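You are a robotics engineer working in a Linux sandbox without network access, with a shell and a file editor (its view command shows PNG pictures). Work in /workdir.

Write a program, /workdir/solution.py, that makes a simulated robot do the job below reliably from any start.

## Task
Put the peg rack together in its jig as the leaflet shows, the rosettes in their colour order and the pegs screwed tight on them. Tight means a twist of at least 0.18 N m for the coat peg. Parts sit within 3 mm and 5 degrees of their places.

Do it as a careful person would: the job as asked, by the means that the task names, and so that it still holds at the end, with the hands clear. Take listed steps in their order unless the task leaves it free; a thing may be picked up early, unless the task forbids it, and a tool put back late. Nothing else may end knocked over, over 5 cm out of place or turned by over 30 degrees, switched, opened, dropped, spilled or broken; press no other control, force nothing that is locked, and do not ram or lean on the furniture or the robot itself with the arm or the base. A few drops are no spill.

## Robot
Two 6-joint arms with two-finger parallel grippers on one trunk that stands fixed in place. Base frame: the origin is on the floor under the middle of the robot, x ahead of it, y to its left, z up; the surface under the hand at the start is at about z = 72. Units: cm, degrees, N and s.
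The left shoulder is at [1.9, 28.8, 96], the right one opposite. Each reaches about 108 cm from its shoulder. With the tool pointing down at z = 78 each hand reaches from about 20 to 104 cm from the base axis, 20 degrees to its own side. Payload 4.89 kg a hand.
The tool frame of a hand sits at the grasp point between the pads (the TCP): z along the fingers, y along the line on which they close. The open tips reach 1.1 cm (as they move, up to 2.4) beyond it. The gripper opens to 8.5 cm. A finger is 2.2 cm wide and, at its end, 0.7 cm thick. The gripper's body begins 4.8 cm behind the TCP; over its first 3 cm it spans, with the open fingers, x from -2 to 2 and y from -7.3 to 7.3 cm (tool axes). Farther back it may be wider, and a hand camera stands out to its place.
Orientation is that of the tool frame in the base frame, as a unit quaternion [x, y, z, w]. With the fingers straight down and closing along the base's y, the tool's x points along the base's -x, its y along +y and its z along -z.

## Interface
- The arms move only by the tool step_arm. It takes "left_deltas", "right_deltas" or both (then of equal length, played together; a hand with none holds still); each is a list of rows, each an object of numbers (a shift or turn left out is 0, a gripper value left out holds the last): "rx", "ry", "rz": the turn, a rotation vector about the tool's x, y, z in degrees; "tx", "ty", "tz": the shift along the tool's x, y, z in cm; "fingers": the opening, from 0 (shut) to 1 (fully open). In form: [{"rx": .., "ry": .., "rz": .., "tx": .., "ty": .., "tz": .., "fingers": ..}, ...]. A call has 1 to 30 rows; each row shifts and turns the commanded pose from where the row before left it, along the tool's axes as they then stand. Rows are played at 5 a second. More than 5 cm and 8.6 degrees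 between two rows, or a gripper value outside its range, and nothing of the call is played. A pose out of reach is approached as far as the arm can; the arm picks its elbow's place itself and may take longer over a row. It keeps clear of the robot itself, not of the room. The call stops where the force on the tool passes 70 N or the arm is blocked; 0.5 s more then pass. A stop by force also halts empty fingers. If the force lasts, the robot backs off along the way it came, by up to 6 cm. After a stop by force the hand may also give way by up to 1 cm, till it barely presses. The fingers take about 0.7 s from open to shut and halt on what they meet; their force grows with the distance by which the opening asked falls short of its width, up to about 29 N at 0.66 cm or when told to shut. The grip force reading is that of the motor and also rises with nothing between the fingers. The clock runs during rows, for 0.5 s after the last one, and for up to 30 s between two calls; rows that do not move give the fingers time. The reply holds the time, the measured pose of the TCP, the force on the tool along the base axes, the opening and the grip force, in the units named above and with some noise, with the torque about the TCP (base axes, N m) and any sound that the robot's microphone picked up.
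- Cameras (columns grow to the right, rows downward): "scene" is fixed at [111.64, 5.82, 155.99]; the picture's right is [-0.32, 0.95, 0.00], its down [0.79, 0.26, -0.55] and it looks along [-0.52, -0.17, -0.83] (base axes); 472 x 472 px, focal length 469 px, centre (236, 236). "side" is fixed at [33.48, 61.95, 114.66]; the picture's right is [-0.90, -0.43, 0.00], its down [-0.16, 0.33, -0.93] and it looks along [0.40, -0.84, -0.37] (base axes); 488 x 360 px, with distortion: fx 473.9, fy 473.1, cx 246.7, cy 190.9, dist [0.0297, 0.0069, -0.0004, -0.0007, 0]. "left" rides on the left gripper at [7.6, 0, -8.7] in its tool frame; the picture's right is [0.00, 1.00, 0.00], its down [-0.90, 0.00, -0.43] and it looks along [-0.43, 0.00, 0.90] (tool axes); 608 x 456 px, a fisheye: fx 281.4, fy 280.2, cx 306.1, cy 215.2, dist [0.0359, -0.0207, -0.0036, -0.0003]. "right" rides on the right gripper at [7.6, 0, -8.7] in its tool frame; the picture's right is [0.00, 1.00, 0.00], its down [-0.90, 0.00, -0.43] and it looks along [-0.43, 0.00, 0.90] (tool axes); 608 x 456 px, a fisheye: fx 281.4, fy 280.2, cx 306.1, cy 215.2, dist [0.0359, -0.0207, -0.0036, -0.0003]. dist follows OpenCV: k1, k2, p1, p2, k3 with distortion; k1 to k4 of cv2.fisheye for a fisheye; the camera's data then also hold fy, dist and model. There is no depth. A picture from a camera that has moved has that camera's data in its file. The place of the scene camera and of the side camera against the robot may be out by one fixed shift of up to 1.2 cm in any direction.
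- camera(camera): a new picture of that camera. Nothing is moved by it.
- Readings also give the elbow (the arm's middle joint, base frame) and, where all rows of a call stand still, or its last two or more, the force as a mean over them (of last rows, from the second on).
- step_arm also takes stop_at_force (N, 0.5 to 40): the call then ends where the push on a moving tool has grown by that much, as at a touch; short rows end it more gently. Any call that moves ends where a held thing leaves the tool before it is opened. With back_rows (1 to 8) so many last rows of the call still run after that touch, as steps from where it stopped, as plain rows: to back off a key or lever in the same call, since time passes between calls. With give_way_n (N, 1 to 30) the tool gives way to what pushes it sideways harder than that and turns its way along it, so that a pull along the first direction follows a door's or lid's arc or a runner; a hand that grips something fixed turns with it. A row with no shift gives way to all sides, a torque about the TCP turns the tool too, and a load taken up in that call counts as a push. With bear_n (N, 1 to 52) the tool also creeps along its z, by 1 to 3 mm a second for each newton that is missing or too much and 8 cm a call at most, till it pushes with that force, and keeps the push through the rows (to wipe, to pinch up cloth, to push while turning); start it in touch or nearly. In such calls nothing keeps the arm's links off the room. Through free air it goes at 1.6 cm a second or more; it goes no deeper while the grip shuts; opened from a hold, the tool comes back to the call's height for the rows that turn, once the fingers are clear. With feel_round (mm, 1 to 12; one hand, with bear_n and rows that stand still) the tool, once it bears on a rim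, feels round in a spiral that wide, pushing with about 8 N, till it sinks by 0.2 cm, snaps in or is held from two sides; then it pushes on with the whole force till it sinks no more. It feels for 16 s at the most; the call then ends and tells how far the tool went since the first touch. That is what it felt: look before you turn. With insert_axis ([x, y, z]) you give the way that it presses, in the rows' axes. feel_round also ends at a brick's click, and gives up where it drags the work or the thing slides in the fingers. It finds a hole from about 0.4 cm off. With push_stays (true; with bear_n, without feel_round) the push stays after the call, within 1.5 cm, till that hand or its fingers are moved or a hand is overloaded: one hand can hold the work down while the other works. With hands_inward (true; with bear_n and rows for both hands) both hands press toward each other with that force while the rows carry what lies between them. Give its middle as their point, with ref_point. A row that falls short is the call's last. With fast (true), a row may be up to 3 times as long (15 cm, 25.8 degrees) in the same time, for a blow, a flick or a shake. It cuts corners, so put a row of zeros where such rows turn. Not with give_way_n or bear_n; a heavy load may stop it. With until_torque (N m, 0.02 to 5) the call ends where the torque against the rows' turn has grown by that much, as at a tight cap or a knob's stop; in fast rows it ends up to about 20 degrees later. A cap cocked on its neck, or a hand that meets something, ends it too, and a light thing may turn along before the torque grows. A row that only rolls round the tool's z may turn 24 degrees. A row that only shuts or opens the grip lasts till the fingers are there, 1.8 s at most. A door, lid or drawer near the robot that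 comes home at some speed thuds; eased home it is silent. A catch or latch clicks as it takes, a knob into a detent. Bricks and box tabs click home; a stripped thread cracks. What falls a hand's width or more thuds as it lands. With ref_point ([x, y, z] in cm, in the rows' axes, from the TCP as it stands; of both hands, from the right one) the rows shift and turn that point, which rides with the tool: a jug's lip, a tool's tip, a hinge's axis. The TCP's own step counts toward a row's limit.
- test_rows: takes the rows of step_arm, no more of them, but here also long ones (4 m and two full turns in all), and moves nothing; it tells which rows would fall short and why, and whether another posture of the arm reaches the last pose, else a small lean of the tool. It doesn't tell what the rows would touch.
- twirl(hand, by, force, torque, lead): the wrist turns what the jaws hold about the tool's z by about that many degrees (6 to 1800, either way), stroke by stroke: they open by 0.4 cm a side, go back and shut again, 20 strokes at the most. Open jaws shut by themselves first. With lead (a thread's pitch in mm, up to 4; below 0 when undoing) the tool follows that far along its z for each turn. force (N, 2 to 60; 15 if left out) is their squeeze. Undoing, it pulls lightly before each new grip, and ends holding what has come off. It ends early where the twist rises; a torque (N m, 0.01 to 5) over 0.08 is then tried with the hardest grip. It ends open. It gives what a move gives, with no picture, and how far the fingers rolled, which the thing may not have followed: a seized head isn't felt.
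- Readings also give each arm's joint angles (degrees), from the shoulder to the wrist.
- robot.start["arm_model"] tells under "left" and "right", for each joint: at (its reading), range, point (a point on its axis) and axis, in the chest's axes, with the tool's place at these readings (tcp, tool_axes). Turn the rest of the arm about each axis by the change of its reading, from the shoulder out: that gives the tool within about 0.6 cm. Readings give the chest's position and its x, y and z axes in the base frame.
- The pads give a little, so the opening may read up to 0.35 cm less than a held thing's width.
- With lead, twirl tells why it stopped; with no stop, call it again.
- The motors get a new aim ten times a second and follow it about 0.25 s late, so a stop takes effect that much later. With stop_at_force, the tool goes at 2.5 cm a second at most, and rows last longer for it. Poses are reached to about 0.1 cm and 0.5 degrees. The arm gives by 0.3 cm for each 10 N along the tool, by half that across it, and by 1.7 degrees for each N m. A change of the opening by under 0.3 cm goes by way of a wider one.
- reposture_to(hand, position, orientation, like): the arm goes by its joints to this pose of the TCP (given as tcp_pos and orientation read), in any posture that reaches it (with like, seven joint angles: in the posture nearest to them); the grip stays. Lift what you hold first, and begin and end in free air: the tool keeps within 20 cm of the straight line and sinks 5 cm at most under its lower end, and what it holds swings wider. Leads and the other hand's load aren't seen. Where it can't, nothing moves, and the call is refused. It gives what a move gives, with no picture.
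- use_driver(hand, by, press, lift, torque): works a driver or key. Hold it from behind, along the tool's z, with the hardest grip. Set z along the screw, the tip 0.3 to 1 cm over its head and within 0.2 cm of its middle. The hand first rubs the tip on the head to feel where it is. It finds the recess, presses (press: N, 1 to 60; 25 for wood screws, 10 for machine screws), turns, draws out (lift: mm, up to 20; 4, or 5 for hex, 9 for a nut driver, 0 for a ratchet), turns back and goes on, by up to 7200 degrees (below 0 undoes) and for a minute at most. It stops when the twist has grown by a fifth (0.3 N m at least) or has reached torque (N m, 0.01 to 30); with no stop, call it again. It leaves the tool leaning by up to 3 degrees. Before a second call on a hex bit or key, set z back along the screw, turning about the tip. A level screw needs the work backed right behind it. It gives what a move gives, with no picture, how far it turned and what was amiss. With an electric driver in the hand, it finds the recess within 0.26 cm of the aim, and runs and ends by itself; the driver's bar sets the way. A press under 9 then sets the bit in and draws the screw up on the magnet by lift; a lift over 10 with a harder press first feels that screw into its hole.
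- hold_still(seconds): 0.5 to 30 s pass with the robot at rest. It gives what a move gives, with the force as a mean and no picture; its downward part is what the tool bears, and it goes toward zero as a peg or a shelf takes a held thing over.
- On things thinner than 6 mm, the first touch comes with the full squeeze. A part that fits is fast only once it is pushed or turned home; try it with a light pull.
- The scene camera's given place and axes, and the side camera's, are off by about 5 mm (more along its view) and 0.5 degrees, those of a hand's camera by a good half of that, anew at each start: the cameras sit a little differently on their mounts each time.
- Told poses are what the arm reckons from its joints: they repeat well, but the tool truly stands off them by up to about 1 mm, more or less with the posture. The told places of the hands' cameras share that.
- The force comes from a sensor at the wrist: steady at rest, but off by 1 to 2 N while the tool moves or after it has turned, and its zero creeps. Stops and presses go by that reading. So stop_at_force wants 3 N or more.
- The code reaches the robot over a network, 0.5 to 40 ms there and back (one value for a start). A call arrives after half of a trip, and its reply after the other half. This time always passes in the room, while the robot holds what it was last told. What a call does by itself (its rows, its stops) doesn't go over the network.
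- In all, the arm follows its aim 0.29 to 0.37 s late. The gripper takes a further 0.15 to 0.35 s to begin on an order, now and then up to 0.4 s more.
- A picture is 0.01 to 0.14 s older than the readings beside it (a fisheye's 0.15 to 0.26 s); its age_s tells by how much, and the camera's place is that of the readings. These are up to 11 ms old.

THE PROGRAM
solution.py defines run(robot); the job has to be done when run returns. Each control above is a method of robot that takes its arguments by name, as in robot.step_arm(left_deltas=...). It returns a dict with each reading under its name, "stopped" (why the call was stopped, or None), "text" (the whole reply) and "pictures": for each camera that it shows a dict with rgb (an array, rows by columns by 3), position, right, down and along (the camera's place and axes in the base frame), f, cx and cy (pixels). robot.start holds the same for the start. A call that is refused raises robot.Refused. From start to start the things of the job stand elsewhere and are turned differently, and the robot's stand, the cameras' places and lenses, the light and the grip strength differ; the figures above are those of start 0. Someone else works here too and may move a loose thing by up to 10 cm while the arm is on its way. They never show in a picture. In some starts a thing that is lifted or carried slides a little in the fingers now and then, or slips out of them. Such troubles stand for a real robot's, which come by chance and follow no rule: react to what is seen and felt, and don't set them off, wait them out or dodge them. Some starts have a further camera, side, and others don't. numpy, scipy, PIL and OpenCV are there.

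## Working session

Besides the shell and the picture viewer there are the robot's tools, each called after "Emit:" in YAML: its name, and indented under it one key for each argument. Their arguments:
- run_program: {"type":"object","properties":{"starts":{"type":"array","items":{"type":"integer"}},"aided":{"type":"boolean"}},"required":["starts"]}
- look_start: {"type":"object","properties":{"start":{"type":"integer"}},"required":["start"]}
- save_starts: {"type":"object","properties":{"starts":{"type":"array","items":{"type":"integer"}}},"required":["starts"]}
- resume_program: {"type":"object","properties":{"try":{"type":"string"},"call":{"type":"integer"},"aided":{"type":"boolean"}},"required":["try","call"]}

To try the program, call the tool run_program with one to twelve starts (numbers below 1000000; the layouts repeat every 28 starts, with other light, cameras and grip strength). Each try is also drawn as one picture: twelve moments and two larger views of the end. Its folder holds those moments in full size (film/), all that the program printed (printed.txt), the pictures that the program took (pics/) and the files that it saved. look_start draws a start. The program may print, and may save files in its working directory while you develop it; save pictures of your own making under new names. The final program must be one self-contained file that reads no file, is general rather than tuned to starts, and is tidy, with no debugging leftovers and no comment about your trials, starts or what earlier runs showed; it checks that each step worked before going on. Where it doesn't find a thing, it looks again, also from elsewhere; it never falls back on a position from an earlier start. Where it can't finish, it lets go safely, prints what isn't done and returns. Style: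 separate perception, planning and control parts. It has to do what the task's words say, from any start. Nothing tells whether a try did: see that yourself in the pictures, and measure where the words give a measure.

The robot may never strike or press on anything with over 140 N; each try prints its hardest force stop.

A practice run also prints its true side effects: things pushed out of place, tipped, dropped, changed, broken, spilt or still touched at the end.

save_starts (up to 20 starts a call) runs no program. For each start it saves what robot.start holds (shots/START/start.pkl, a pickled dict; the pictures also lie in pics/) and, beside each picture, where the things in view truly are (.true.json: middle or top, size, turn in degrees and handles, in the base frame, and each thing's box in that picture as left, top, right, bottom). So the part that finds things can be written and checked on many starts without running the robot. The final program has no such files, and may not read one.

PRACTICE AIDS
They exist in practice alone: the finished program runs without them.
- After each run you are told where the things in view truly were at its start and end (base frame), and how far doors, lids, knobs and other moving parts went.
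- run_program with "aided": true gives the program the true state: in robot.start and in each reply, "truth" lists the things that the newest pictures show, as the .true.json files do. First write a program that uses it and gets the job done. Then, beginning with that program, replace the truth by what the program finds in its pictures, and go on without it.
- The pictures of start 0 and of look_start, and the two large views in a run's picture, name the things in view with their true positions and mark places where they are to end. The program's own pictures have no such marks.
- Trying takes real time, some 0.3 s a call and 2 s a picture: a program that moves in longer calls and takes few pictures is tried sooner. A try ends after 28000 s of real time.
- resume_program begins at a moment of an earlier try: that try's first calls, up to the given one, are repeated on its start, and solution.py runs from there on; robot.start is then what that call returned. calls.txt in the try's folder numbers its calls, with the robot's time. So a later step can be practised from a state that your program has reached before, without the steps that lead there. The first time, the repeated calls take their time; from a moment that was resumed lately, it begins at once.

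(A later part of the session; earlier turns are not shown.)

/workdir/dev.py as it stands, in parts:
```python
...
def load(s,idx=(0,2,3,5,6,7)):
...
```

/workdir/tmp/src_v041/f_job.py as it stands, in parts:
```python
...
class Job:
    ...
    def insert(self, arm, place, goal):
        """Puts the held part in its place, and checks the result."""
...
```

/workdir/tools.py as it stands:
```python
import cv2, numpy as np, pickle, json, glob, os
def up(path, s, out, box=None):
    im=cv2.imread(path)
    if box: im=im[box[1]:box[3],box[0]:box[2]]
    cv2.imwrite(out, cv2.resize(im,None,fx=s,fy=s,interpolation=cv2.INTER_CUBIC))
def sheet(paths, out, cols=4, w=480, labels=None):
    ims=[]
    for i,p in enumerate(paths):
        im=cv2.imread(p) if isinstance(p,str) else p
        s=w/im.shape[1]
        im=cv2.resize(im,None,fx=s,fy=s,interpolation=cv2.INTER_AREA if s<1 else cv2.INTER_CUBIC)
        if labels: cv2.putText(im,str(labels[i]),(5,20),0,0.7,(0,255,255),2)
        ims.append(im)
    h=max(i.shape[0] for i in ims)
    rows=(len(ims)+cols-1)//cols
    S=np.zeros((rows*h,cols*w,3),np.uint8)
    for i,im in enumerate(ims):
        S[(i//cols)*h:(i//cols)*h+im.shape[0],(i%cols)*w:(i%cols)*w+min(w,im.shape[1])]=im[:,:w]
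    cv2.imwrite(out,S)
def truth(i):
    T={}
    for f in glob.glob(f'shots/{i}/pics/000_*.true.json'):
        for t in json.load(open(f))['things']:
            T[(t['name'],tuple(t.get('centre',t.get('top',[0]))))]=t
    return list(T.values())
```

Emit:
run_program:
  starts: [1051,1052,1054,1055,1057,1059,1060,1061]

```text
start 1051: the program ran to its end; ended at 678 s after 353 calls; force stops 0; side effects: none; picture: runs/041_start1051/film.png
truly, at the start (base frame, cm): red rosette middle [74.5, 24.0, 74.3], turned -90.0 degrees; yellow rosette middle [62.5, 24.0, 74.3], turned -90.0 degrees; green rosette middle [80.5, 24.0, 74.3], turned -90.0 degrees; blue rosette middle [68.5, 24.0, 74.3], turned -90.0 degrees; shelf bracket middle [61.5, 6.0, 76.5], turned -90.0 degrees; shelf bracket middle [61.5, -3.0, 76.5], turned -90.0 degrees; shelf bracket middle [61.5, -12.0, 76.5], turned -90.0 degrees; rack shelf middle [83.3, -3.0, 77.1], turned -90.0 degrees; coat peg middle [69.7, -30.8, 75.7], turned -156.0 degrees; coat peg middle [60.3, -24.3, 75.7], turned -8.0 degrees; coat peg middle [74.5, -30.0, 75.7], turned -90.0 degrees; coat peg middle [81.0, -34.5, 75.7], turned 146.0 degrees; rack back middle [73.5, -3.0, 74.7], turned -90.0 degrees; rack jig middle [71.5, -3.0, 73.3], turned -90.0 degrees; tin of wax middle [85.5, -53.0, 74.0], turned -90.0 degrees
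truly, at the end (base frame, cm): red rosette middle [70.7, 10.4, 75.1], turned -90.0 degrees; yellow rosette middle [70.8, 2.5, 75.1], turned -90.0 degrees; green rosette middle [70.8, -8.6, 75.1], turned -91.0 degrees; blue rosette middle [70.8, -16.6, 75.1], turned -90.0 degrees; shelf bracket middle [74.8, 14.9, 76.9], turned 0.0 degrees; shelf bracket middle [74.8, -21.1, 76.9], turned 0.0 degrees; shelf bracket middle [74.8, -3.1, 76.9], turned 0.0 degrees; rack shelf middle [77.7, -3.1, 77.5], turned -90.0 degrees; coat peg middle [70.8, -8.6, 78.3], turned -171.0 degrees; coat peg middle [70.8, 10.4, 78.3], turned -22.0 degrees; coat peg middle [70.8, 2.4, 78.3], turned -109.0 degrees; coat peg middle [70.8, -16.6, 78.3], turned 131.0 degrees; sanding block middle [85.0, 36.5, 73.5], turned -2.0 degrees; small scrubbing brush middle [84.5, 44.3, 73.7], turned 2.0 degrees; tin of wax middle [85.5, -53.0, 74.0], turned -90.0 degrees; rack jig middle [71.5, -3.0, 73.3], turned -90.0 degrees
A peg is screwed on with 0.28 N m.
A peg is screwed on with 0.26 N m.
A peg is screwed on with 0.28 N m.
A peg is screwed on with 0.28 N m.
Trouble: the shelf is caught on something.
The rack is assembled.

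start 1052: the program ran to its end; ended at 645 s after 314 calls; force stops 0; side effects: none; picture: runs/041_start1052/film.png
truly, at the start (base frame, cm): red rosette middle [79.5, 34.0, 74.3], turned -90.0 degrees; yellow rosette middle [67.5, 34.0, 74.3], turned -90.0 degrees; green rosette middle [85.5, 34.0, 74.3], turned -90.0 degrees; blue rosette middle [73.5, 34.0, 74.3], turned -90.0 degrees; shelf bracket middle [66.5, 16.0, 76.5], turned -90.0 degrees; shelf bracket middle [66.5, 7.0, 76.5], turned -90.0 degrees; shelf bracket middle [66.5, -2.0, 76.5], turned -90.0 degrees; rack shelf middle [88.3, 7.0, 77.1], turned -90.0 degrees; coat peg middle [79.5, -21.1, 75.7], turned 27.0 degrees; coat peg middle [86.8, -21.1, 75.7], turned -60.0 degrees; coat peg middle [66.3, -14.3, 75.7], turned -8.0 degrees; coat peg middle [88.1, -29.5, 74.8], turned 111.0 degrees; tin of wax middle [90.5, -43.0, 74.0], turned -90.0 degrees; rack back middle [78.5, 7.0, 74.7], turned -90.0 degrees; rack jig middle [76.5, 7.0, 73.3], turned -90.0 degrees
truly, at the end (base frame, cm): red rosette middle [75.7, 20.4, 75.1], turned -90.0 degrees; yellow rosette middle [75.7, 12.5, 75.1], turned -90.0 degrees; green rosette middle [75.7, 1.4, 75.1], turned -91.0 degrees; blue rosette middle [75.8, -6.5, 75.1], turned -90.0 degrees; shelf bracket middle [79.7, 25.0, 76.9], turned 0.0 degrees; shelf bracket middle [79.7, 7.0, 76.9], turned 0.0 degrees; shelf bracket middle [79.7, -11.1, 76.9], turned 0.0 degrees; rack shelf middle [82.7, 7.0, 77.5], turned -90.0 degrees; coat peg middle [75.7, 12.4, 78.3], turned 10.0 degrees; coat peg middle [75.7, 1.4, 78.3], turned -75.0 degrees; coat peg middle [75.7, 20.4, 78.3], turned -23.0 degrees; coat peg middle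 [75.7, -6.6, 78.3], turned 96.0 degrees; sanding block middle [90.0, 46.5, 73.5], turned -2.0 degrees; small scrubbing brush middle [89.5, 54.3, 73.7], turned 2.0 degrees; rack back middle [78.5, 6.9, 74.7], turned -90.0 degrees; tin of wax middle [90.5, -43.0, 74.0], turned -90.0 degrees
truly, parts that move: mist button slides from 0 (shut) to 5 (open) mm: -0 at the start, -0 to -0 on the way, -0 at the end
A peg is screwed on with 0.28 N m.
A peg is screwed on with 0.26 N m.
A peg is screwed on with 0.26 N m.
A peg is screwed on with 0.28 N m.
The rack is assembled.

start 1054: the program ran to its end; ended at 636 s after 315 calls; force stops 0; side effects: none; picture: runs/041_start1054/film.png
truly, at the start (base frame, cm): red rosette middle [69.5, 39.0, 74.3], turned -90.0 degrees; yellow rosette middle [57.5, 39.0, 74.3], turned -90.0 degrees; green rosette middle [75.5, 39.0, 74.3], turned -90.0 degrees; blue rosette middle [63.5, 39.0, 74.3], turned -90.0 degrees; shelf bracket middle [56.5, 21.0, 76.5], turned -90.0 degrees; shelf bracket middle [56.5, 12.0, 76.5], turned -90.0 degrees; shelf bracket middle [56.5, 3.0, 76.5], turned -90.0 degrees; rack shelf middle [78.3, 12.0, 77.1], turned -90.0 degrees; coat peg middle [55.2, -19.5, 75.7], turned -175.0 degrees; coat peg middle [60.5, -18.0, 75.7], turned 77.0 degrees; coat peg middle [53.6, -4.4, 75.7], turned -156.0 degrees; coat peg middle [77.1, -19.6, 75.7], turned -31.0 degrees; rack back middle [68.5, 12.0, 74.7], turned -90.0 degrees; rack jig middle [66.5, 12.0, 73.3], turned -90.0 degrees
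truly, at the end (base frame, cm): red rosette middle [65.8, 25.4, 75.1], turned -91.0 degrees; yellow rosette middle [65.8, 17.4, 75.1], turned -90.0 degrees; green rosette middle [65.8, 6.5, 75.1], turned -90.0 degrees; blue rosette middle [65.8, -1.5, 75.1], turned -90.0 degrees; shelf bracket middle [69.7, 30.0, 76.9], turned 0.0 degrees; shelf bracket middle [69.8, 12.0, 76.9], turned 0.0 degrees; shelf bracket middle [69.8, -6.1, 76.9], turned 0.0 degrees; rack shelf middle [72.7, 12.0, 77.5], turned -90.0 degrees; coat peg middle [65.8, 6.5, 78.3], turned 171.0 degrees; coat peg middle [65.8, 17.5, 78.3], turned 62.0 degrees; coat peg middle [65.8, 25.5, 78.3], turned 174.0 degrees; coat peg middle [65.8, -1.5, 78.3], turned -46.0 degrees; sanding block middle [80.0, 51.5, 73.5], turned -2.0 degrees; small scrubbing brush middle [79.5, 59.3, 73.7], turned 2.0 degrees; tin of wax middle [80.5, -38.0, 74.0], turned -90.0 degrees; rack back middle [68.6, 12.0, 74.7], turned -90.0 degrees
A peg is screwed on with 0.26 N m.
A peg is screwed on with 0.28 N m.
A peg is screwed on with 0.28 N m.
A peg is screwed on with 0.28 N m.
The rack is assembled.

start 1055: the program ran to its end; ended at 640 s after 309 calls; force stops 0; side effects: none; picture: runs/041_start1055/film.png
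truly, at the start (base frame, cm): red rosette middle [74.5, 34.0, 74.3], turned -90.0 degrees; yellow rosette middle [62.5, 34.0, 74.3], turned -90.0 degrees; green rosette middle [80.5, 34.0, 74.3], turned -90.0 degrees; blue rosette middle [68.5, 34.0, 74.3], turned -90.0 degrees; shelf bracket middle [61.5, 16.0, 76.5], turned -90.0 degrees; shelf bracket middle [61.5, 7.0, 76.5], turned -90.0 degrees; shelf bracket middle [61.5, -2.0, 76.5], turned -90.0 degrees; rack shelf middle [83.3, 7.0, 77.1], turned -90.0 degrees; coat peg middle [75.3, -24.7, 75.7], turned 35.0 degrees; coat peg middle [64.2, -23.8, 75.7], turned -91.0 degrees; coat peg middle [63.1, -17.0, 75.7], turned 23.0 degrees; coat peg middle [84.2, -20.6, 75.7], turned -172.0 degrees; sanding block middle [85.0, 46.5, 73.5], turned -2.0 degrees; small scrubbing brush middle [84.5, 54.3, 73.7], turned 2.0 degrees
truly, at the end (base frame, cm): red rosette middle [70.7, 20.4, 75.1], turned -90.0 degrees; yellow rosette middle [70.7, 12.4, 75.1], turned -90.0 degrees; green rosette middle [70.7, 1.5, 75.1], turned -90.0 degrees; blue rosette middle [70.8, -6.6, 75.1], turned -90.0 degrees; shelf bracket middle [74.7, 25.0, 76.9], turned 1.0 degrees; shelf bracket middle [74.8, -11.0, 76.9], turned 0.0 degrees; shelf bracket middle [74.7, 6.9, 76.9], turned 0.0 degrees; rack shelf middle [77.7, 7.0, 77.5], turned -90.0 degrees; coat peg middle [70.7, -6.5, 78.3], turned 21.0 degrees; coat peg middle [70.7, 1.5, 78.3], turned -105.0 degrees; coat peg middle [70.7, 20.5, 78.3], turned 8.0 degrees; coat peg middle [70.7, 12.5, 78.3], turned 171.0 degrees; sanding block middle [85.0, 46.5, 73.5], turned -2.0 degrees; small scrubbing brush middle [84.5, 54.3, 73.7], turned 2.0 degrees; tin of wax middle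 [85.5, -43.0, 74.0], turned -90.0 degrees; rack back middle [73.5, 7.0, 74.7], turned -90.0 degrees
A peg is screwed on with 0.28 N m.
A peg is screwed on with 0.28 N m.
A peg is screwed on with 0.28 N m.
A peg is screwed on with 0.28 N m.
The rack is assembled.

start 1057: the program ran to its end; ended at 653 s after 327 calls; force stops 0; side effects: none; picture: runs/041_start1057/film.png
truly, at the start (base frame, cm): red rosette middle [69.5, 19.0, 74.3], turned -90.0 degrees; yellow rosette middle [57.5, 19.0, 74.3], turned -90.0 degrees; green rosette middle [75.5, 19.0, 74.3], turned -90.0 degrees; blue rosette middle [63.5, 19.0, 74.3], turned -90.0 degrees; shelf bracket middle [56.5, 1.0, 76.5], turned -90.0 degrees; shelf bracket middle [56.5, -8.0, 76.5], turned -90.0 degrees; shelf bracket middle [56.5, -17.0, 76.5], turned -90.0 degrees; rack shelf middle [78.3, -8.0, 77.1], turned -90.0 degrees; coat peg middle [61.3, -34.0, 75.7], turned -170.0 degrees; coat peg middle [52.1, -12.1, 74.8], turned -149.0 degrees; coat peg middle [62.4, -42.8, 73.2], turned 178.0 degrees; coat peg middle [77.7, -31.6, 75.7], turned 6.0 degrees; rack back middle [68.5, -8.0, 74.7], turned -90.0 degrees; sanding block middle [80.0, 31.5, 73.5], turned -2.0 degrees; rack jig middle [66.5, -8.0, 73.3], turned -90.0 degrees; small scrubbing brush middle [79.5, 39.3, 73.7], turned 2.0 degrees
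truly, at the end (base frame, cm): red rosette middle [65.8, 5.5, 75.1], turned -90.0 degrees; yellow rosette middle [65.8, -2.5, 75.1], turned -90.0 degrees; green rosette middle [65.8, -13.5, 75.1], turned -90.0 degrees; blue rosette middle [65.8, -21.5, 75.1], turned -90.0 degrees; shelf bracket middle [69.8, 10.0, 76.9], turned 1.0 degrees; shelf bracket middle [69.8, -8.0, 76.9], turned 0.0 degrees; shelf bracket middle [69.8, -26.0, 76.9], turned 0.0 degrees; rack shelf middle [72.7, -7.9, 77.5], turned -90.0 degrees; coat peg middle [65.8, -2.5, 78.3], turned 175.0 degrees; coat peg middle [65.8, 5.5, 78.3], turned -164.0 degrees; coat peg middle [65.8, -21.5, 78.3], turned 46.0 degrees; coat peg middle [65.8, -13.5, 78.3], turned -72.0 degrees; sanding block middle [80.0, 31.5, 73.5], turned -2.0 degrees; small scrubbing brush middle [79.5, 39.3, 73.7], turned 2.0 degrees; tin of wax middle [80.5, -58.0, 74.0], turned -90.0 degrees; rack back middle [68.6, -8.0, 74.7], turned -90.0 degrees
truly, parts that move: mist button slides from 0 (shut) to 5 (open) mm: -0 at the start, -0 to -0 on the way, -0 at the end
A peg is screwed on with 0.28 N m.
A peg is screwed on with 0.28 N m.
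A peg is screwed on with 0.28 N m.
A peg is screwed on with 0.28 N m.
The rack is assembled.

start 1059: the program ran to its end; ended at 625 s after 312 calls; force stops 0; side effects: none; picture: runs/041_start1059/film.png
truly, at the start (base frame, cm): red rosette middle [69.5, 29.0, 74.3], turned -90.0 degrees; yellow rosette middle [57.5, 29.0, 74.3], turned -90.0 degrees; green rosette middle [75.5, 29.0, 74.3], turned -90.0 degrees; blue rosette middle [63.5, 29.0, 74.3], turned -90.0 degrees; shelf bracket middle [56.5, 11.0, 76.5], turned -90.0 degrees; shelf bracket middle [56.5, 2.0, 76.5], turned -90.0 degrees; shelf bracket middle [56.5, -7.0, 76.5], turned -90.0 degrees; rack shelf middle [78.3, 2.0, 77.1], turned -90.0 degrees; coat peg middle [54.8, -24.2, 75.7], turned 59.0 degrees; coat peg middle [56.6, -31.0, 74.8], turned -50.0 degrees; coat peg middle [59.5, -13.3, 75.7], turned -72.0 degrees; coat peg middle [75.0, -36.4, 74.8], turned 148.0 degrees; sanding block middle [80.0, 41.5, 73.5], turned -2.0 degrees; small scrubbing brush middle [79.5, 49.3, 73.7], turned 2.0 degrees; sponge middle [79.5, 57.2, 73.6]; rack leaflet middle [91.2, 14.5, 86.2], turned -89.0 degrees
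truly, at the end (base frame, cm): red rosette middle [65.7, 15.5, 75.1], turned -90.0 degrees; yellow rosette middle [65.8, 7.4, 75.1], turned -90.0 degrees; green rosette middle [65.7, -3.6, 75.1], turned -90.0 degrees; blue rosette middle [65.7, -11.5, 75.1], turned -90.0 degrees; shelf bracket middle [69.7, 20.0, 76.9], turned 0.0 degrees; shelf bracket middle [69.7, -16.0, 76.9], turned 0.0 degrees; shelf bracket middle [69.7, 2.0, 76.9], turned 1.0 degrees; rack shelf middle [72.7, 2.0, 77.5], turned -90.0 degrees; coat peg middle [65.7, 7.5, 78.3], turned 44.0 degrees; coat peg middle [65.7, -3.5, 78.3], turned -67.0 degrees; coat peg middle [65.7, 15.5, 78.3], turned -57.0 degrees; coat peg middle [65.7, -11.5, 78.3], turned 135.0 degrees; sanding block middle [80.0, 41.5, 73.5], turned -2.0 degrees; small scrubbing brush middle [79.5, 49.3, 73.7], turned 2.0 degrees; tin of wax middle [80.5, -48.0, 74.0], turned -90.0 degrees; rack back middle [68.5, 2.0, 74.7], turned -90.0 degrees
A peg is screwed on with 0.26 N m.
A peg is screwed on with 0.26 N m.
A peg is screwed on with 0.28 N m.
A peg is screwed on with 0.28 N m.
The rack is assembled.

start 1060: the program ran to its end; ended at 742 s after 352 calls; force stops 0; side effects: none; picture: runs/041_start1060/film.png
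truly, at the start (base frame, cm): red rosette middle [84.5, 24.0, 74.3], turned -90.0 degrees; yellow rosette middle [72.5, 24.0, 74.3], turned -90.0 degrees; green rosette middle [90.5, 24.0, 74.3], turned -90.0 degrees; blue rosette middle [78.5, 24.0, 74.3], turned -90.0 degrees; shelf bracket middle [71.5, 6.0, 76.5], turned -90.0 degrees; shelf bracket middle [71.5, -3.0, 76.5], turned -90.0 degrees; shelf bracket middle [71.5, -12.0, 76.5], turned -90.0 degrees; rack shelf middle [93.3, -3.0, 77.1], turned -90.0 degrees; coat peg middle [73.4, -33.9, 75.7], turned -54.0 degrees; coat peg middle [83.6, -36.0, 74.8], turned 111.0 degrees; coat peg middle [73.0, -26.8, 75.7], turned 177.0 degrees; coat peg middle [92.6, -30.9, 75.7], turned -45.0 degrees; rack jig middle [81.5, -3.0, 73.3], turned -90.0 degrees; rack back middle [83.5, -3.0, 74.7], turned -90.0 degrees
truly, at the end (base frame, cm): red rosette middle [80.7, 10.6, 75.1], turned -90.0 degrees; yellow rosette middle [80.7, 2.5, 75.1], turned -91.0 degrees; green rosette middle [80.7, -8.5, 75.1], turned -90.0 degrees; blue rosette middle [80.7, -16.4, 75.1], turned -91.0 degrees; shelf bracket middle [84.7, 15.1, 76.9], turned 0.0 degrees; shelf bracket middle [84.7, -21.0, 76.9], turned 0.0 degrees; shelf bracket middle [84.7, -3.0, 76.9], turned 0.0 degrees; rack shelf middle [87.7, -2.9, 77.5], turned -90.0 degrees; coat peg middle [80.7, -8.4, 78.3], turned -69.0 degrees; coat peg middle [80.7, -16.4, 78.3], turned 96.0 degrees; coat peg middle [80.7, 10.6, 78.3], turned 162.0 degrees; coat peg middle [80.7, 2.6, 78.3], turned -59.0 degrees; sanding block middle [95.0, 36.5, 73.5], turned -2.0 degrees; small scrubbing brush middle [94.5, 44.3, 73.7], turned 2.0 degrees; tin of wax middle [95.5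, -53.0, 74.0], turned -90.0 degrees; rack back middle [83.5, -2.9, 74.7], turned -90.0 degrees
truly, parts that move: mist button slides from 0 (shut) to 5 (open) mm: -0 at the start, -0 to -0 on the way, -0 at the end
A peg is screwed on with 0.26 N m.
A peg is screwed on with 0.28 N m.
A peg is screwed on with 0.28 N m.
A peg is screwed on with 0.26 N m.
The rack is assembled.

start 1061: the program ran to its end; ended at 615 s after 310 calls; force stops 0; side effects: none; picture: runs/041_start1061/film.png
truly, at the start (base frame, cm): red rosette middle [69.5, 34.0, 74.3], turned -90.0 degrees; yellow rosette middle [57.5, 34.0, 74.3], turned -90.0 degrees; green rosette middle [75.5, 34.0, 74.3], turned -90.0 degrees; blue rosette middle [63.5, 34.0, 74.3], turned -90.0 degrees; shelf bracket middle [56.5, 16.0, 76.5], turned -90.0 degrees; shelf bracket middle [56.5, 7.0, 76.5], turned -90.0 degrees; shelf bracket middle [56.5, -2.0, 76.5], turned -90.0 degrees; rack shelf middle [78.3, 7.0, 77.1], turned -90.0 degrees; coat peg middle [53.4, -14.9, 75.7], turned -117.0 degrees; coat peg middle [58.9, -10.5, 75.7], turned 82.0 degrees; coat peg middle [62.7, -24.9, 75.7], turned 40.0 degrees; coat peg middle [73.1, -15.8, 75.7], turned 82.0 degrees; sanding block middle [80.0, 46.5, 73.5], turned -2.0 degrees; rack back middle [68.5, 7.0, 74.7], turned -90.0 degrees; rack jig middle [66.5, 7.0, 73.3], turned -90.0 degrees; small scrubbing brush middle [79.5, 54.3, 73.7], turned 2.0 degrees
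truly, at the end (base frame, cm): red rosette middle [65.8, 20.4, 75.1], turned -90.0 degrees; yellow rosette middle [65.8, 12.4, 75.1], turned -91.0 degrees; green rosette middle [65.8, 1.5, 75.1], turned -90.0 degrees; blue rosette middle [65.8, -6.5, 75.1], turned -90.0 degrees; shelf bracket middle [69.8, 25.0, 76.9], turned 0.0 degrees; shelf bracket middle [69.8, 7.0, 76.9], turned 0.0 degrees; shelf bracket middle [69.8, -11.0, 76.9], turned 0.0 degrees; rack shelf middle [72.7, 7.0, 77.5], turned -90.0 degrees; coat peg middle [65.8, 1.5, 78.3], turned -131.0 degrees; coat peg middle [65.8, 20.5, 78.3], turned 98.0 degrees; coat peg middle [65.8, -6.5, 78.3], turned 26.0 degrees; coat peg middle [65.8, 12.5, 78.3], turned 66.0 degrees; sanding block middle [80.0, 46.5, 73.5], turned -2.0 degrees; small scrubbing brush middle [79.5, 54.3, 73.7], turned 2.0 degrees; tin of wax middle [80.5, -43.0, 74.0], turned -90.0 degrees; rack back middle [68.6, 7.0, 74.7], turned -90.0 degrees
A peg is screwed on with 0.28 N m.
A peg is screwed on with 0.28 N m.
A peg is screwed on with 0.28 N m.
A peg is screwed on with 0.28 N m.
The rack is assembled.
```

```bash
cd /workdir && tail -52 runs/041_start1051/calls.txt | awk '{printf "%s:%s:%s ", $1,$2,substr($4,1,1)}'; echo; python3 - <<'E'
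import sys,glob,json
sys.path.insert(0,'.')
import tools
ps=sorted(glob.glob('runs/041_start1051/pics/*.png'))[-22:]
for p in ps:
    j=json.load(open(p[:-4]+'.json'))
    print(p.split('/')[-1], [round(v,1) for v in j['position']], end='; ')
tools.sheet(ps[:12],'tmp/s1051.png',4,440,[p.split('/')[-1] for p in ps[:12]])
E
```

```text
302:600.5:s 303:603.5:s 304:606.7:s 305:606.7:c 306:606.8:c 307:608.9:s 308:608.9:c 309:609.0:c 310:611.3:s 311:611.3:c 312:611.4:c 313:613.7:s 314:613.7:c 315:613.8:c 316:615.9:s 317:615.9:c 318:616.0:c 319:626.8:s 320:626.8:c 321:626.9:c 322:630.0:s 323:630.0:c 324:630.1:c 325:633.2:s 326:633.2:c 327:633.3:c 328:636.4:s 329:636.4:c 330:636.5:c 331:639.6:s 332:639.6:c 333:639.7:c 334:651.2:s 335:654.4:s 336:654.4:c 337:655.4:s 338:657.6:s 339:659.0:s 340:660.1:s 341:661.7:s 342:662.9:s 343:664.3:s 344:664.3:c 345:664.4:c 346:665.8:s 347:667.3:s 348:668.9:s 349:672.1:s 350:674.7:s 351:674.7:c 352:674.8:c 353:678.2:s 
349_right.png [54.9, -32.0, 97.4]; 351_left.png [64.1, 36.8, 103.4]; 352_right.png [64.0, -43.2, 103.4]; 355_left.png [76.7, 23.8, 103.3]; 356_right.png [76.8, -29.9, 103.4]; 358_left.png [69.0, 9.8, 99.3]; 359_right.png [68.9, -16.1, 99.4]; 361_left.png [57.0, 26.9, 100.4]; 362_right.png [57.0, -33.0, 100.5]; 364_left.png [72.3, 11.4, 98.3]; 365_right.png [72.3, -17.5, 98.3]; 367_left.png [74.0, 26.0, 100.4]; 368_right.png [74.1, -32.0, 100.5]; 370_left.png [72.2, 23.4, 98.4]; 371_right.png [72.2, -29.7, 98.4]; 373_left.png [57.9, 10.9, 102.3]; 374_right.png [58.0, -17.1, 102.4]; 378_right.png [85.1, -13.3, 94.6]; 386_right.png [79.5, -13.3, 92.6]; 387_left.png [61.1, 21.7, 89.2]; 393_right.png [77.7, -13.3, 95.1]; 394_left.png [61.1, 21.7, 89.2]; 
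```

Emit:
run_program:
  starts: [1062,1063,1064,1065,1066,1067,1068,1069]

```text
start 1062: the program ran to its end; ended at 672 s after 329 calls; force stops 0; side effects: none; picture: runs/042_start1062/film.png
truly, at the start (base frame, cm): red rosette middle [64.5, 24.0, 74.3], turned -90.0 degrees; yellow rosette middle [52.5, 24.0, 74.3], turned -90.0 degrees; green rosette middle [70.5, 24.0, 74.3], turned -90.0 degrees; blue rosette middle [58.5, 24.0, 74.3], turned -90.0 degrees; shelf bracket middle [51.5, 6.0, 76.5], turned -90.0 degrees; shelf bracket middle [51.5, -3.0, 76.5], turned -90.0 degrees; shelf bracket middle [51.5, -12.0, 76.5], turned -90.0 degrees; rack shelf middle [73.3, -3.0, 77.1], turned -90.0 degrees; coat peg middle [59.0, -32.7, 75.7], turned 70.0 degrees; coat peg middle [47.0, -24.1, 74.8], turned 121.0 degrees; coat peg middle [66.2, -37.1, 73.5], turned -12.0 degrees; coat peg middle [72.4, -27.7, 75.7], turned -80.0 degrees; sanding block middle [75.0, 36.5, 73.5], turned -2.0 degrees; small scrubbing brush middle [74.5, 44.3, 73.7], turned 2.0 degrees; sponge middle [74.5, 52.2, 73.6]; pump head middle [105.5, 28.1, 96.6], turned -91.0 degrees
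truly, at the end (base frame, cm): red rosette middle [60.8, 10.5, 75.1], turned -90.0 degrees; yellow rosette middle [60.8, 2.6, 75.1], turned -90.0 degrees; green rosette middle [60.8, -8.5, 75.1], turned -90.0 degrees; blue rosette middle [60.8, -16.5, 75.1], turned -90.0 degrees; shelf bracket middle [64.8, 15.1, 76.9], turned 1.0 degrees; shelf bracket middle [64.8, -21.0, 76.9], turned 0.0 degrees; shelf bracket middle [64.8, -3.0, 76.9], turned 0.0 degrees; rack shelf middle [67.7, -2.9, 77.5], turned -90.0 degrees; coat peg middle [60.8, 2.6, 78.3], turned 55.0 degrees; coat peg middle [60.8, 10.6, 78.3], turned 103.0 degrees; coat peg middle [60.8, -16.4, 78.3], turned -68.0 degrees; coat peg middle [60.8, -8.4, 78.3], turned -142.0 degrees; sanding block middle [75.0, 36.5, 73.5], turned -2.0 degrees; small scrubbing brush middle [74.5, 44.3, 73.7], turned 2.0 degrees; rack back middle [63.6, -3.0, 74.7], turned -90.0 degrees; tin of wax middle [75.5, -53.0, 74.0], turned -90.0 degrees
A peg is screwed on with 0.28 N m.
A peg is screwed on with 0.28 N m.
A peg is screwed on with 0.28 N m.
A peg is screwed on with 0.28 N m.
The rack is assembled.

start 1063: the program ran to its end; ended at 637 s after 325 calls; force stops 0; side effects: none; picture: runs/042_start1063/film.png
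truly, at the start (base frame, cm): red rosette middle [74.5, 29.0, 74.3], turned -90.0 degrees; yellow rosette middle [62.5, 29.0, 74.3], turned -90.0 degrees; green rosette middle [80.5, 29.0, 74.3], turned -90.0 degrees; blue rosette middle [68.5, 29.0, 74.3], turned -90.0 degrees; shelf bracket middle [61.5, 11.0, 76.5], turned -90.0 degrees; shelf bracket middle [61.5, 2.0, 76.5], turned -90.0 degrees; shelf bracket middle [61.5, -7.0, 76.5], turned -90.0 degrees; rack shelf middle [83.3, 2.0, 77.1], turned -90.0 degrees; coat peg middle [66.6, -32.8, 73.2], turned 14.0 degrees; coat peg middle [67.9, -22.8, 75.7], turned 8.0 degrees; coat peg middle [63.0, -19.9, 75.7], turned -2.0 degrees; coat peg middle [82.0, -29.5, 75.7], turned 168.0 degrees; sanding block middle [85.0, 41.5, 73.5], turned -2.0 degrees; small scrubbing brush middle [84.5, 49.3, 73.7], turned 2.0 degrees; sponge middle [84.5, 57.2, 73.6]; rack back middle [73.5, 2.0, 74.7], turned -90.0 degrees
truly, at the end (base frame, cm): red rosette middle [70.7, 15.5, 75.1], turned -90.0 degrees; yellow rosette middle [70.7, 7.5, 75.1], turned -92.0 degrees; green rosette middle [70.8, -3.5, 75.1], turned -89.0 degrees; blue rosette middle [70.7, -11.5, 75.1], turned -89.0 degrees; shelf bracket middle [74.7, 20.0, 76.9], turned 0.0 degrees; shelf bracket middle [74.7, -16.0, 76.9], turned 0.0 degrees; shelf bracket middle [74.7, 2.0, 76.9], turned 0.0 degrees; rack shelf middle [77.7, 2.0, 77.5], turned -90.0 degrees; coat peg middle [70.7, -11.5, 78.3], turned -71.0 degrees; coat peg middle [70.7, 7.5, 78.3], turned -3.0 degrees; coat peg middle [70.7, 15.5, 78.3], turned -17.0 degrees; coat peg middle [70.7, -3.5, 78.3], turned 153.0 degrees; sanding block middle [85.0, 41.5, 73.5], turned -2.0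 degrees; small scrubbing brush middle [84.5, 49.3, 73.7], turned 2.0 degrees; tin of wax middle [85.5, -48.0, 74.0], turned -90.0 degrees; rack back middle [73.5, 2.0, 74.7], turned -90.0 degrees
A peg is screwed on with 0.28 N m.
A peg is screwed on with 0.28 N m.
A peg is screwed on with 0.28 N m.
A peg is screwed on with 0.28 N m.
The rack is assembled.

start 1064: the program ran to its end; ended at 632 s after 313 calls; force stops 0; side effects: none; picture: runs/042_start1064/film.png
truly, at the start (base frame, cm): red rosette middle [74.5, 19.0, 74.3], turned -90.0 degrees; yellow rosette middle [62.5, 19.0, 74.3], turned -90.0 degrees; green rosette middle [80.5, 19.0, 74.3], turned -90.0 degrees; blue rosette middle [68.5, 19.0, 74.3], turned -90.0 degrees; shelf bracket middle [61.5, 1.0, 76.5], turned -90.0 degrees; shelf bracket middle [61.5, -8.0, 76.5], turned -90.0 degrees; shelf bracket middle [61.5, -17.0, 76.5], turned -90.0 degrees; rack shelf middle [83.3, -8.0, 77.1], turned -90.0 degrees; coat peg middle [61.7, -39.5, 75.7], turned 100.0 degrees; coat peg middle [74.9, -36.6, 75.7], turned -34.0 degrees; coat peg middle [56.7, -31.6, 74.8], turned 90.0 degrees; coat peg middle [82.1, -33.5, 75.7], turned -86.0 degrees; rack back middle [73.5, -8.0, 74.7], turned -90.0 degrees; rack jig middle [71.5, -8.0, 73.3], turned -90.0 degrees
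truly, at the end (base frame, cm): red rosette middle [70.8, 5.5, 75.1], turned -92.0 degrees; yellow rosette middle [70.8, -2.5, 75.1], turned -90.0 degrees; green rosette middle [70.7, -13.5, 75.1], turned -90.0 degrees; blue rosette middle [70.8, -21.4, 75.1], turned -90.0 degrees; shelf bracket middle [74.7, 10.0, 76.9], turned 0.0 degrees; shelf bracket middle [74.7, -25.9, 76.9], turned 0.0 degrees; shelf bracket middle [74.7, -8.0, 76.9], turned 0.0 degrees; rack shelf middle [77.7, -7.9, 77.5], turned -90.0 degrees; coat peg middle [70.8, -21.5, 78.3], turned 86.0 degrees; coat peg middle [70.7, -2.5, 78.3], turned -48.0 degrees; coat peg middle [70.7, 5.5, 78.3], turned 75.0 degrees; coat peg middle [70.7, -13.5, 78.3], turned -131.0 degrees; sanding block middle [85.0, 31.5, 73.5], turned -2.0 degrees; small scrubbing brush middle [84.5, 39.3, 73.7], turned 2.0 degrees; tin of wax middle [85.5, -58.0, 74.0], turned -90.0 degrees; rack back middle [73.5, -8.0, 74.7], turned -90.0 degrees
truly, parts that move: mist button slides from 0 (shut) to 5 (open) mm: -0 at the start, -0 to -0 on the way, -0 at the end
A peg is screwed on with 0.28 N m.
A peg is screwed on with 0.28 N m.
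A peg is screwed on with 0.28 N m.
A peg is screwed on with 0.28 N m.
The rack is assembled.

start 1065: the program ran to its end; ended at 636 s after 322 calls; force stops 0; side effects: none; picture: runs/042_start1065/film.png
truly, at the start (base frame, cm): red rosette middle [79.5, 34.0, 74.3], turned -90.0 degrees; yellow rosette middle [67.5, 34.0, 74.3], turned -90.0 degrees; green rosette middle [85.5, 34.0, 74.3], turned -90.0 degrees; blue rosette middle [73.5, 34.0, 74.3], turned -90.0 degrees; shelf bracket middle [66.5, 16.0, 76.5], turned -90.0 degrees; shelf bracket middle [66.5, 7.0, 76.5], turned -90.0 degrees; shelf bracket middle [66.5, -2.0, 76.5], turned -90.0 degrees; rack shelf middle [88.3, 7.0, 77.1], turned -90.0 degrees; coat peg middle [86.1, -15.9, 75.7], turned -2.0 degrees; coat peg middle [77.4, -19.6, 75.7], turned -64.0 degrees; coat peg middle [65.1, -11.0, 75.7], turned 5.0 degrees; coat peg middle [98.5, -15.6, 74.8], turned -84.0 degrees; rack jig middle [76.5, 7.0, 73.3], turned -90.0 degrees; rack back middle [78.5, 7.0, 74.7], turned -90.0 degrees; sanding block middle [90.0, 46.5, 73.5], turned -2.0 degrees; small scrubbing brush middle [89.5, 54.3, 73.7], turned 2.0 degrees
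truly, at the end (base frame, cm): red rosette middle [75.7, 20.4, 75.1], turned -90.0 degrees; yellow rosette middle [75.7, 12.4, 75.1], turned -90.0 degrees; green rosette middle [75.8, 1.4, 75.1], turned -90.0 degrees; blue rosette middle [75.8, -6.6, 75.1], turned -90.0 degrees; shelf bracket middle [79.7, 24.9, 76.9], turned 0.0 degrees; shelf bracket middle [79.8, 6.9, 76.9], turned 0.0 degrees; shelf bracket middle [79.8, -11.1, 76.9], turned 0.0 degrees; rack shelf middle [82.7, 7.0, 77.5], turned -90.0 degrees; coat peg middle [75.8, 1.4, 78.3], turned -63.0 degrees; coat peg middle [75.8, 12.4, 78.3], turned -79.0 degrees; coat peg middle [75.8, 20.4, 78.3], turned -41.0 degrees; coat peg middle [75.8, -6.6, 78.3], turned -114.0 degrees; sanding block middle [90.0, 46.5, 73.5], turned -2.0 degrees; small scrubbing brush middle [89.5, 54.3, 73.7], turned 2.0 degrees; tin of wax middle [90.5, -43.0, 74.0], turned -90.0 degrees; rack back middle [78.6, 6.9, 74.7], turned -90.0 degrees
A peg is screwed on with 0.28 N m.
A peg is screwed on with 0.28 N m.
A peg is screwed on with 0.28 N m.
A peg is screwed on with 0.28 N m.
The rack is assembled.

start 1066: the program ran to its end; ended at 614 s after 296 calls; force stops 0; side effects: none; picture: runs/042_start1066/film.png
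truly, at the start (base frame, cm): red rosette middle [79.5, 29.0, 74.3], turned -90.0 degrees; yellow rosette middle [67.5, 29.0, 74.3], turned -90.0 degrees; green rosette middle [85.5, 29.0, 74.3], turned -90.0 degrees; blue rosette middle [73.5, 29.0, 74.3], turned -90.0 degrees; shelf bracket middle [66.5, 11.0, 76.5], turned -90.0 degrees; shelf bracket middle [66.5, 2.0, 76.5], turned -90.0 degrees; shelf bracket middle [66.5, -7.0, 76.5], turned -90.0 degrees; rack shelf middle [88.3, 2.0, 77.1], turned -90.0 degrees; coat peg middle [88.2, -28.7, 75.7], turned 81.0 degrees; coat peg middle [71.4, -27.6, 75.7], turned -56.0 degrees; coat peg middle [62.1, -26.8, 74.8], turned -109.0 degrees; coat peg middle [84.5, -39.1, 74.8], turned 42.0 degrees; sanding block middle [90.0, 41.5, 73.5], turned -2.0 degrees; small scrubbing brush middle [89.5, 49.3, 73.7], turned 2.0 degrees; sponge middle [89.5, 57.2, 73.6]; rack jig middle [76.5, 2.0, 73.3], turned -90.0 degrees
truly, at the end (base frame, cm): red rosette middle [75.7, 15.4, 75.1], turned -91.0 degrees; yellow rosette middle [75.8, 7.4, 75.1], turned -91.0 degrees; green rosette middle [75.7, -3.5, 75.1], turned -90.0 degrees; blue rosette middle [75.7, -11.6, 75.1], turned -90.0 degrees; shelf bracket middle [79.7, 19.9, 76.9], turned 0.0 degrees; shelf bracket middle [79.7, 2.0, 76.9], turned 0.0 degrees; shelf bracket middle [66.5, 2.0, 76.5], turned -90.0 degrees; rack shelf middle [88.3, 2.0, 77.1], turned -90.0 degrees; coat peg middle [75.7, -3.6, 78.3], turned 64.0 degrees; coat peg middle [75.7, 7.4, 78.3], turned -72.0 degrees; coat peg middle [75.7, 15.4, 78.3], turned -127.0 degrees; coat peg middle [75.7, -11.6, 78.3], turned 26.0 degrees; sanding block middle [90.0, 41.5, 73.5], turned -2.0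 degrees; small scrubbing brush middle [89.5, 49.3, 73.7], turned 2.0 degrees; tin of wax middle [90.5, -48.0, 74.0], turned -90.0 degrees; rack back middle [78.5, 1.9, 74.7], turned -90.0 degrees
A peg is screwed on with 0.26 N m.
A peg is screwed on with 0.28 N m.
A peg is screwed on with 0.28 N m.
A peg is screwed on with 0.26 N m.
Giving up: row 1 steps farther than a row can; nothing moved.
Not done: bracket, shelf.

start 1067: the program ran to its end; ended at 710 s after 334 calls; force stops 0; side effects: none; picture: runs/042_start1067/film.png
truly, at the start (base frame, cm): red rosette middle [84.5, 29.0, 74.3], turned -90.0 degrees; yellow rosette middle [72.5, 29.0, 74.3], turned -90.0 degrees; green rosette middle [90.5, 29.0, 74.3], turned -90.0 degrees; blue rosette middle [78.5, 29.0, 74.3], turned -90.0 degrees; shelf bracket middle [71.5, 11.0, 76.5], turned -90.0 degrees; shelf bracket middle [71.5, 2.0, 76.5], turned -90.0 degrees; shelf bracket middle [71.5, -7.0, 76.5], turned -90.0 degrees; rack shelf middle [93.3, 2.0, 77.1], turned -90.0 degrees; coat peg middle [73.8, -18.3, 75.7], turned 55.0 degrees; coat peg middle [84.4, -30.9, 74.8], turned -131.0 degrees; coat peg middle [90.6, -26.9, 75.7], turned 60.0 degrees; coat peg middle [91.1, -36.0, 74.8], turned 67.0 degrees; sanding block middle [95.0, 41.5, 73.5], turned -2.0 degrees; small scrubbing brush middle [94.5, 49.3, 73.7], turned 2.0 degrees; rack jig middle [81.5, 2.0, 73.3], turned -90.0 degrees
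truly, at the end (base frame, cm): red rosette middle [80.7, 15.6, 75.1], turned -90.0 degrees; yellow rosette middle [80.7, 7.6, 75.1], turned -90.0 degrees; green rosette middle [80.5, -3.4, 75.1], turned -90.0 degrees; blue rosette middle [80.7, -11.4, 75.1], turned -90.0 degrees; shelf bracket middle [84.6, 20.1, 76.9], turned 0.0 degrees; shelf bracket middle [84.7, 2.1, 76.9], turned 0.0 degrees; shelf bracket middle [84.6, -15.9, 76.9], turned 0.0 degrees; rack shelf middle [87.6, 2.1, 77.5], turned -90.0 degrees; coat peg middle [80.6, 15.6, 78.3], turned 42.0 degrees; coat peg middle [80.6, -3.4, 78.3], turned -144.0 degrees; coat peg middle [80.6, 7.6, 78.3], turned 46.0 degrees; coat peg middle [80.6, -11.4, 78.3], turned 51.0 degrees; sanding block middle [95.0, 41.5, 73.5], turned -2.0 degrees; small scrubbing brush middle [94.5, 49.3, 73.7], turned 2.0 degrees; rack back middle [83.4, 2.1, 74.7], turned -90.0 degrees; rack jig middle [81.5, 2.1, 73.3], turned -90.0 degrees
truly, parts that move: mist button slides from 0 (shut) to 5 (open) mm: -0 at the start, -0 to -0 on the way, -0 at the end
A peg is screwed on with 0.26 N m.
A peg is screwed on with 0.28 N m.
A peg is screwed on with 0.26 N m.
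A peg is screwed on with 0.28 N m.
The rack is assembled.

start 1068: the program ran to its end; ended at 646 s after 316 calls; force stops 0; side effects: none; picture: runs/042_start1068/film.png
truly, at the start (base frame, cm): red rosette middle [79.5, 29.0, 74.3], turned -90.0 degrees; yellow rosette middle [67.5, 29.0, 74.3], turned -90.0 degrees; green rosette middle [85.5, 29.0, 74.3], turned -90.0 degrees; blue rosette middle [73.5, 29.0, 74.3], turned -90.0 degrees; shelf bracket middle [66.5, 11.0, 76.5], turned -90.0 degrees; shelf bracket middle [66.5, 2.0, 76.5], turned -90.0 degrees; shelf bracket middle [66.5, -7.0, 76.5], turned -90.0 degrees; rack shelf middle [88.3, 2.0, 77.1], turned -90.0 degrees; coat peg middle [63.5, -20.7, 75.7], turned -72.0 degrees; coat peg middle [74.8, -21.2, 75.7], turned -153.0 degrees; coat peg middle [84.4, -24.8, 75.7], turned 16.0 degrees; coat peg middle [88.8, -34.6, 74.8], turned 70.0 degrees; small scrubbing brush middle [89.5, 49.3, 73.7], turned 2.0 degrees; sanding block middle [90.0, 41.5, 73.5], turned -2.0 degrees; sponge middle [89.5, 57.2, 73.6]
truly, at the end (base frame, cm): red rosette middle [75.7, 15.4, 75.1], turned -91.0 degrees; yellow rosette middle [75.7, 7.4, 75.1], turned -90.0 degrees; green rosette middle [75.7, -3.6, 75.1], turned -90.0 degrees; blue rosette middle [75.7, -11.6, 75.1], turned -90.0 degrees; shelf bracket middle [79.7, 19.9, 76.9], turned 0.0 degrees; shelf bracket middle [79.7, -16.1, 76.9], turned 0.0 degrees; shelf bracket middle [79.7, 1.9, 76.9], turned 0.0 degrees; rack shelf middle [82.6, 1.9, 77.5], turned -90.0 degrees; coat peg middle [75.7, 15.4, 78.3], turned -85.0 degrees; coat peg middle [75.7, 7.4, 78.3], turned -168.0 degrees; coat peg middle [75.7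, -3.6, 78.3], turned -10.0 degrees; coat peg middle [75.7, -11.6, 78.3], turned 56.0 degrees; sanding block middle [90.0, 41.5, 73.5], turned -2.0 degrees; small scrubbing brush middle [89.5, 49.3, 73.7], turned 2.0 degrees; tin of wax middle [90.5, -48.0, 74.0], turned -90.0 degrees; rack back middle [78.5, 1.9, 74.7], turned -90.0 degrees
truly, parts that move: mist button slides from 0 (shut) to 5 (open) mm: -0 at the start, -0 to -0 on the way, -0 at the end
A peg is screwed on with 0.28 N m.
A peg is screwed on with 0.28 N m.
A peg is screwed on with 0.28 N m.
A peg is screwed on with 0.28 N m.
The rack is assembled.

start 1069: the program ran to its end; ended at 649 s after 327 calls; force stops 0; side effects: none; picture: runs/042_start1069/film.png
truly, at the start (base frame, cm): red rosette middle [74.5, 24.0, 74.3], turned -90.0 degrees; yellow rosette middle [62.5, 24.0, 74.3], turned -90.0 degrees; green rosette middle [80.5, 24.0, 74.3], turned -90.0 degrees; blue rosette middle [68.5, 24.0, 74.3], turned -90.0 degrees; shelf bracket middle [61.5, 6.0, 76.5], turned -90.0 degrees; shelf bracket middle [61.5, -3.0, 76.5], turned -90.0 degrees; shelf bracket middle [61.5, -12.0, 76.5], turned -90.0 degrees; rack shelf middle [83.3, -3.0, 77.1], turned -90.0 degrees; coat peg middle [59.7, -36.3, 74.8], turned -43.0 degrees; coat peg middle [67.0, -37.0, 73.5], turned 4.0 degrees; coat peg middle [80.6, -28.6, 75.7], turned 87.0 degrees; coat peg middle [79.6, -34.2, 75.7], turned 108.0 degrees; rack back middle [73.5, -3.0, 74.7], turned -90.0 degrees; rack jig middle [71.5, -3.0, 73.3], turned -90.0 degrees; tin of wax middle [85.5, -53.0, 74.0], turned -90.0 degrees; polishing cloth middle [100.4, -33.9, 72.1], its own corners [[86.6, -38.0,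 72.1], [87.0, -38.2, 72.3], [103.1, -20.3, 72.3], [103.0, -20.2, 72.1]], 52% lying open
truly, at the end (base frame, cm): red rosette middle [70.8, 10.5, 75.1], turned -90.0 degrees; yellow rosette middle [70.8, 2.5, 75.1], turned -90.0 degrees; green rosette middle [70.8, -8.5, 75.1], turned -90.0 degrees; blue rosette middle [70.9, -16.5, 75.1], turned -90.0 degrees; shelf bracket middle [74.7, 15.0, 76.9], turned 0.0 degrees; shelf bracket middle [74.7, -21.0, 76.9], turned 0.0 degrees; shelf bracket middle [74.7, -3.0, 76.9], turned 0.0 degrees; rack shelf middle [77.7, -2.9, 77.5], turned -90.0 degrees; coat peg middle [70.8, -8.5, 78.3], turned -57.0 degrees; coat peg middle [70.8, -16.5, 78.3], turned -159.0 degrees; coat peg middle [70.8, 10.5, 78.3], turned 40.0 degrees; coat peg middle [70.8, 2.5, 78.3], turned 90.0 degrees; sanding block middle [85.0, 36.5, 73.5], turned -2.0 degrees; small scrubbing brush middle [84.5, 44.3, 73.7], turned 2.0 degrees; tin of wax middle [85.5, -53.0, 74.0], turned -90.0 degrees; rack back middle [73.6, -3.0, 74.7], turned -90.0 degrees
truly, parts that move: mist button slides from 0 (shut) to 5 (open) mm: -0 at the start, -0 to -0 on the way, -0 at the end
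A peg is screwed on with 0.28 N m.
A peg is screwed on with 0.28 N m.
A peg is screwed on with 0.26 N m.
A peg is screwed on with 0.28 N m.
The rack is assembled.
```

```bash
cd /workdir && tail -17 runs/042_start1066/calls.txt | cut -c1-100; python3 - <<'E'
import sys,glob,json
sys.path.insert(0,'.')
import tools
ps=sorted(glob.glob('runs/041_start1051/pics/*.png'))[-27:]
ps=ps[:10]+ps[-5:-3]
tools.sheet(ps,'tmp/s1051.png',4,440,[p.split('/')[-1] for p in ps])
E
sed -n 288,304p runs/041_start1051/calls.txt | tr '\n' ';'; grep -n "def find_ridge" -A32 src/c_find.py
```

```text
279 582.7 s step_arm
280 582.7 s camera
281 582.9 s camera
282 585.0 s step_arm
283 588.4 s step_arm
284 588.4 s camera
285 589.4 s step_arm
286 591.7 s step_arm
287 593.1 s step_arm
288 594.3 s step_arm
289 599.5 s step_arm
290 601.2 s step_arm
291 603.0 s step_arm
292 604.9 s step_arm
293 607.9 s step_arm
294 610.5 s step_arm
295 614.2 s step_arm
288 581.0 s step_arm;289 583.4 s step_arm;290 583.4 s camera;291 583.5 s camera;292 586.2 s step_arm;293 589.4 s step_arm;294 589.4 s camera;295 590.4 s step_arm;296 592.6 s step_arm;297 594.0 s step_arm;298 595.2 s step_arm;299 597.1 s step_arm;300 598.5 s step_arm;301 599.5 s step_arm;302 600.5 s step_arm;303 603.5 s step_arm;304 606.7 s step_arm;371:def find_ridge(views, bench):
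372-    """The pose of the shelf's upper edge, whose plies make a long yellowish stripe, or None."""
373-    ys = np.linspace(-19.2, 19.2, 14)
374-    zigzag = np.resize((1, -1), len(ys))
375-    on, beside = 0.2 * zigzag + 1j * ys, np.r_[0.9 * zigzag + 1j * ys, 19.9j, -19.9j]
376-
377-    def merit(guesses):
378-        x, y, z, yaw = guesses.T[..., None]
379-        flat = x + 1j * y + np.r_[on, beside] * np.exp(1j * np.radians(yaw))
380-        points = apply(bench.rack, np.stack(np.broadcast_arrays(flat.real, flat.imag, z), -1))
381-        seen = np.array([view.shows(points) for view in views])
382-        like = np.array([sample(view.likeness("ply"), view.project(points)) for view in views])
383-        like = (seen * like).sum(0) / (seen.sum(0) + 0.5)
384-        return like[:, :len(on)].mean(1) - 0.6 * like[:, len(on):].mean(1)
385-
386-    chance = np.random.default_rng(0)
387-    low, high = (0, -10, 2, -15), (20, 10, 9, 15)
388-    guesses = chance.uniform(low, high, (12000, 4))
389-    for scatter in np.geomspace(1, 0.05, 8):
390-        best = guesses[np.argsort(-np.hstack([merit(few) for few in np.split(guesses, 10)]))[:30]]
391-        guesses = np.repeat(best, 40, 0) + scatter * chance.normal(0, (0.6, 2, 1, 1.5), (1200, 4))
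392-        guesses = np.clip(guesses, low, high)
393-    note("ridge", float(merit(best[:1])[0]), best[0])
394-    return bench.rack @ shift(*best[0, :3]) @ turn(Z, best[0, 3]) if merit(best[:1]) > 0.3 else None
395-
396-
397-def find_shelf(shelf, views, bench):
398-    """Gives the shelf its pose, if it shows in its groove, or standing or leaning near it."""
399-    in_groove = bench.rack @ shift(SHELF_GROOVE_X, 0, PLATE_Z)
400-    ridge = find_ridge(views, bench)
401-    x, y, z = (0, 0, 0) if ridge is None else apply(inverse(in_groove) @ ridge, -SHELF.height * Z)
402-    if abs(x) < 0.7 and abs(z) < 0.8:
403-        fits = [refit(shelf, in_groove @ shift(y=y), views, bench)]
```

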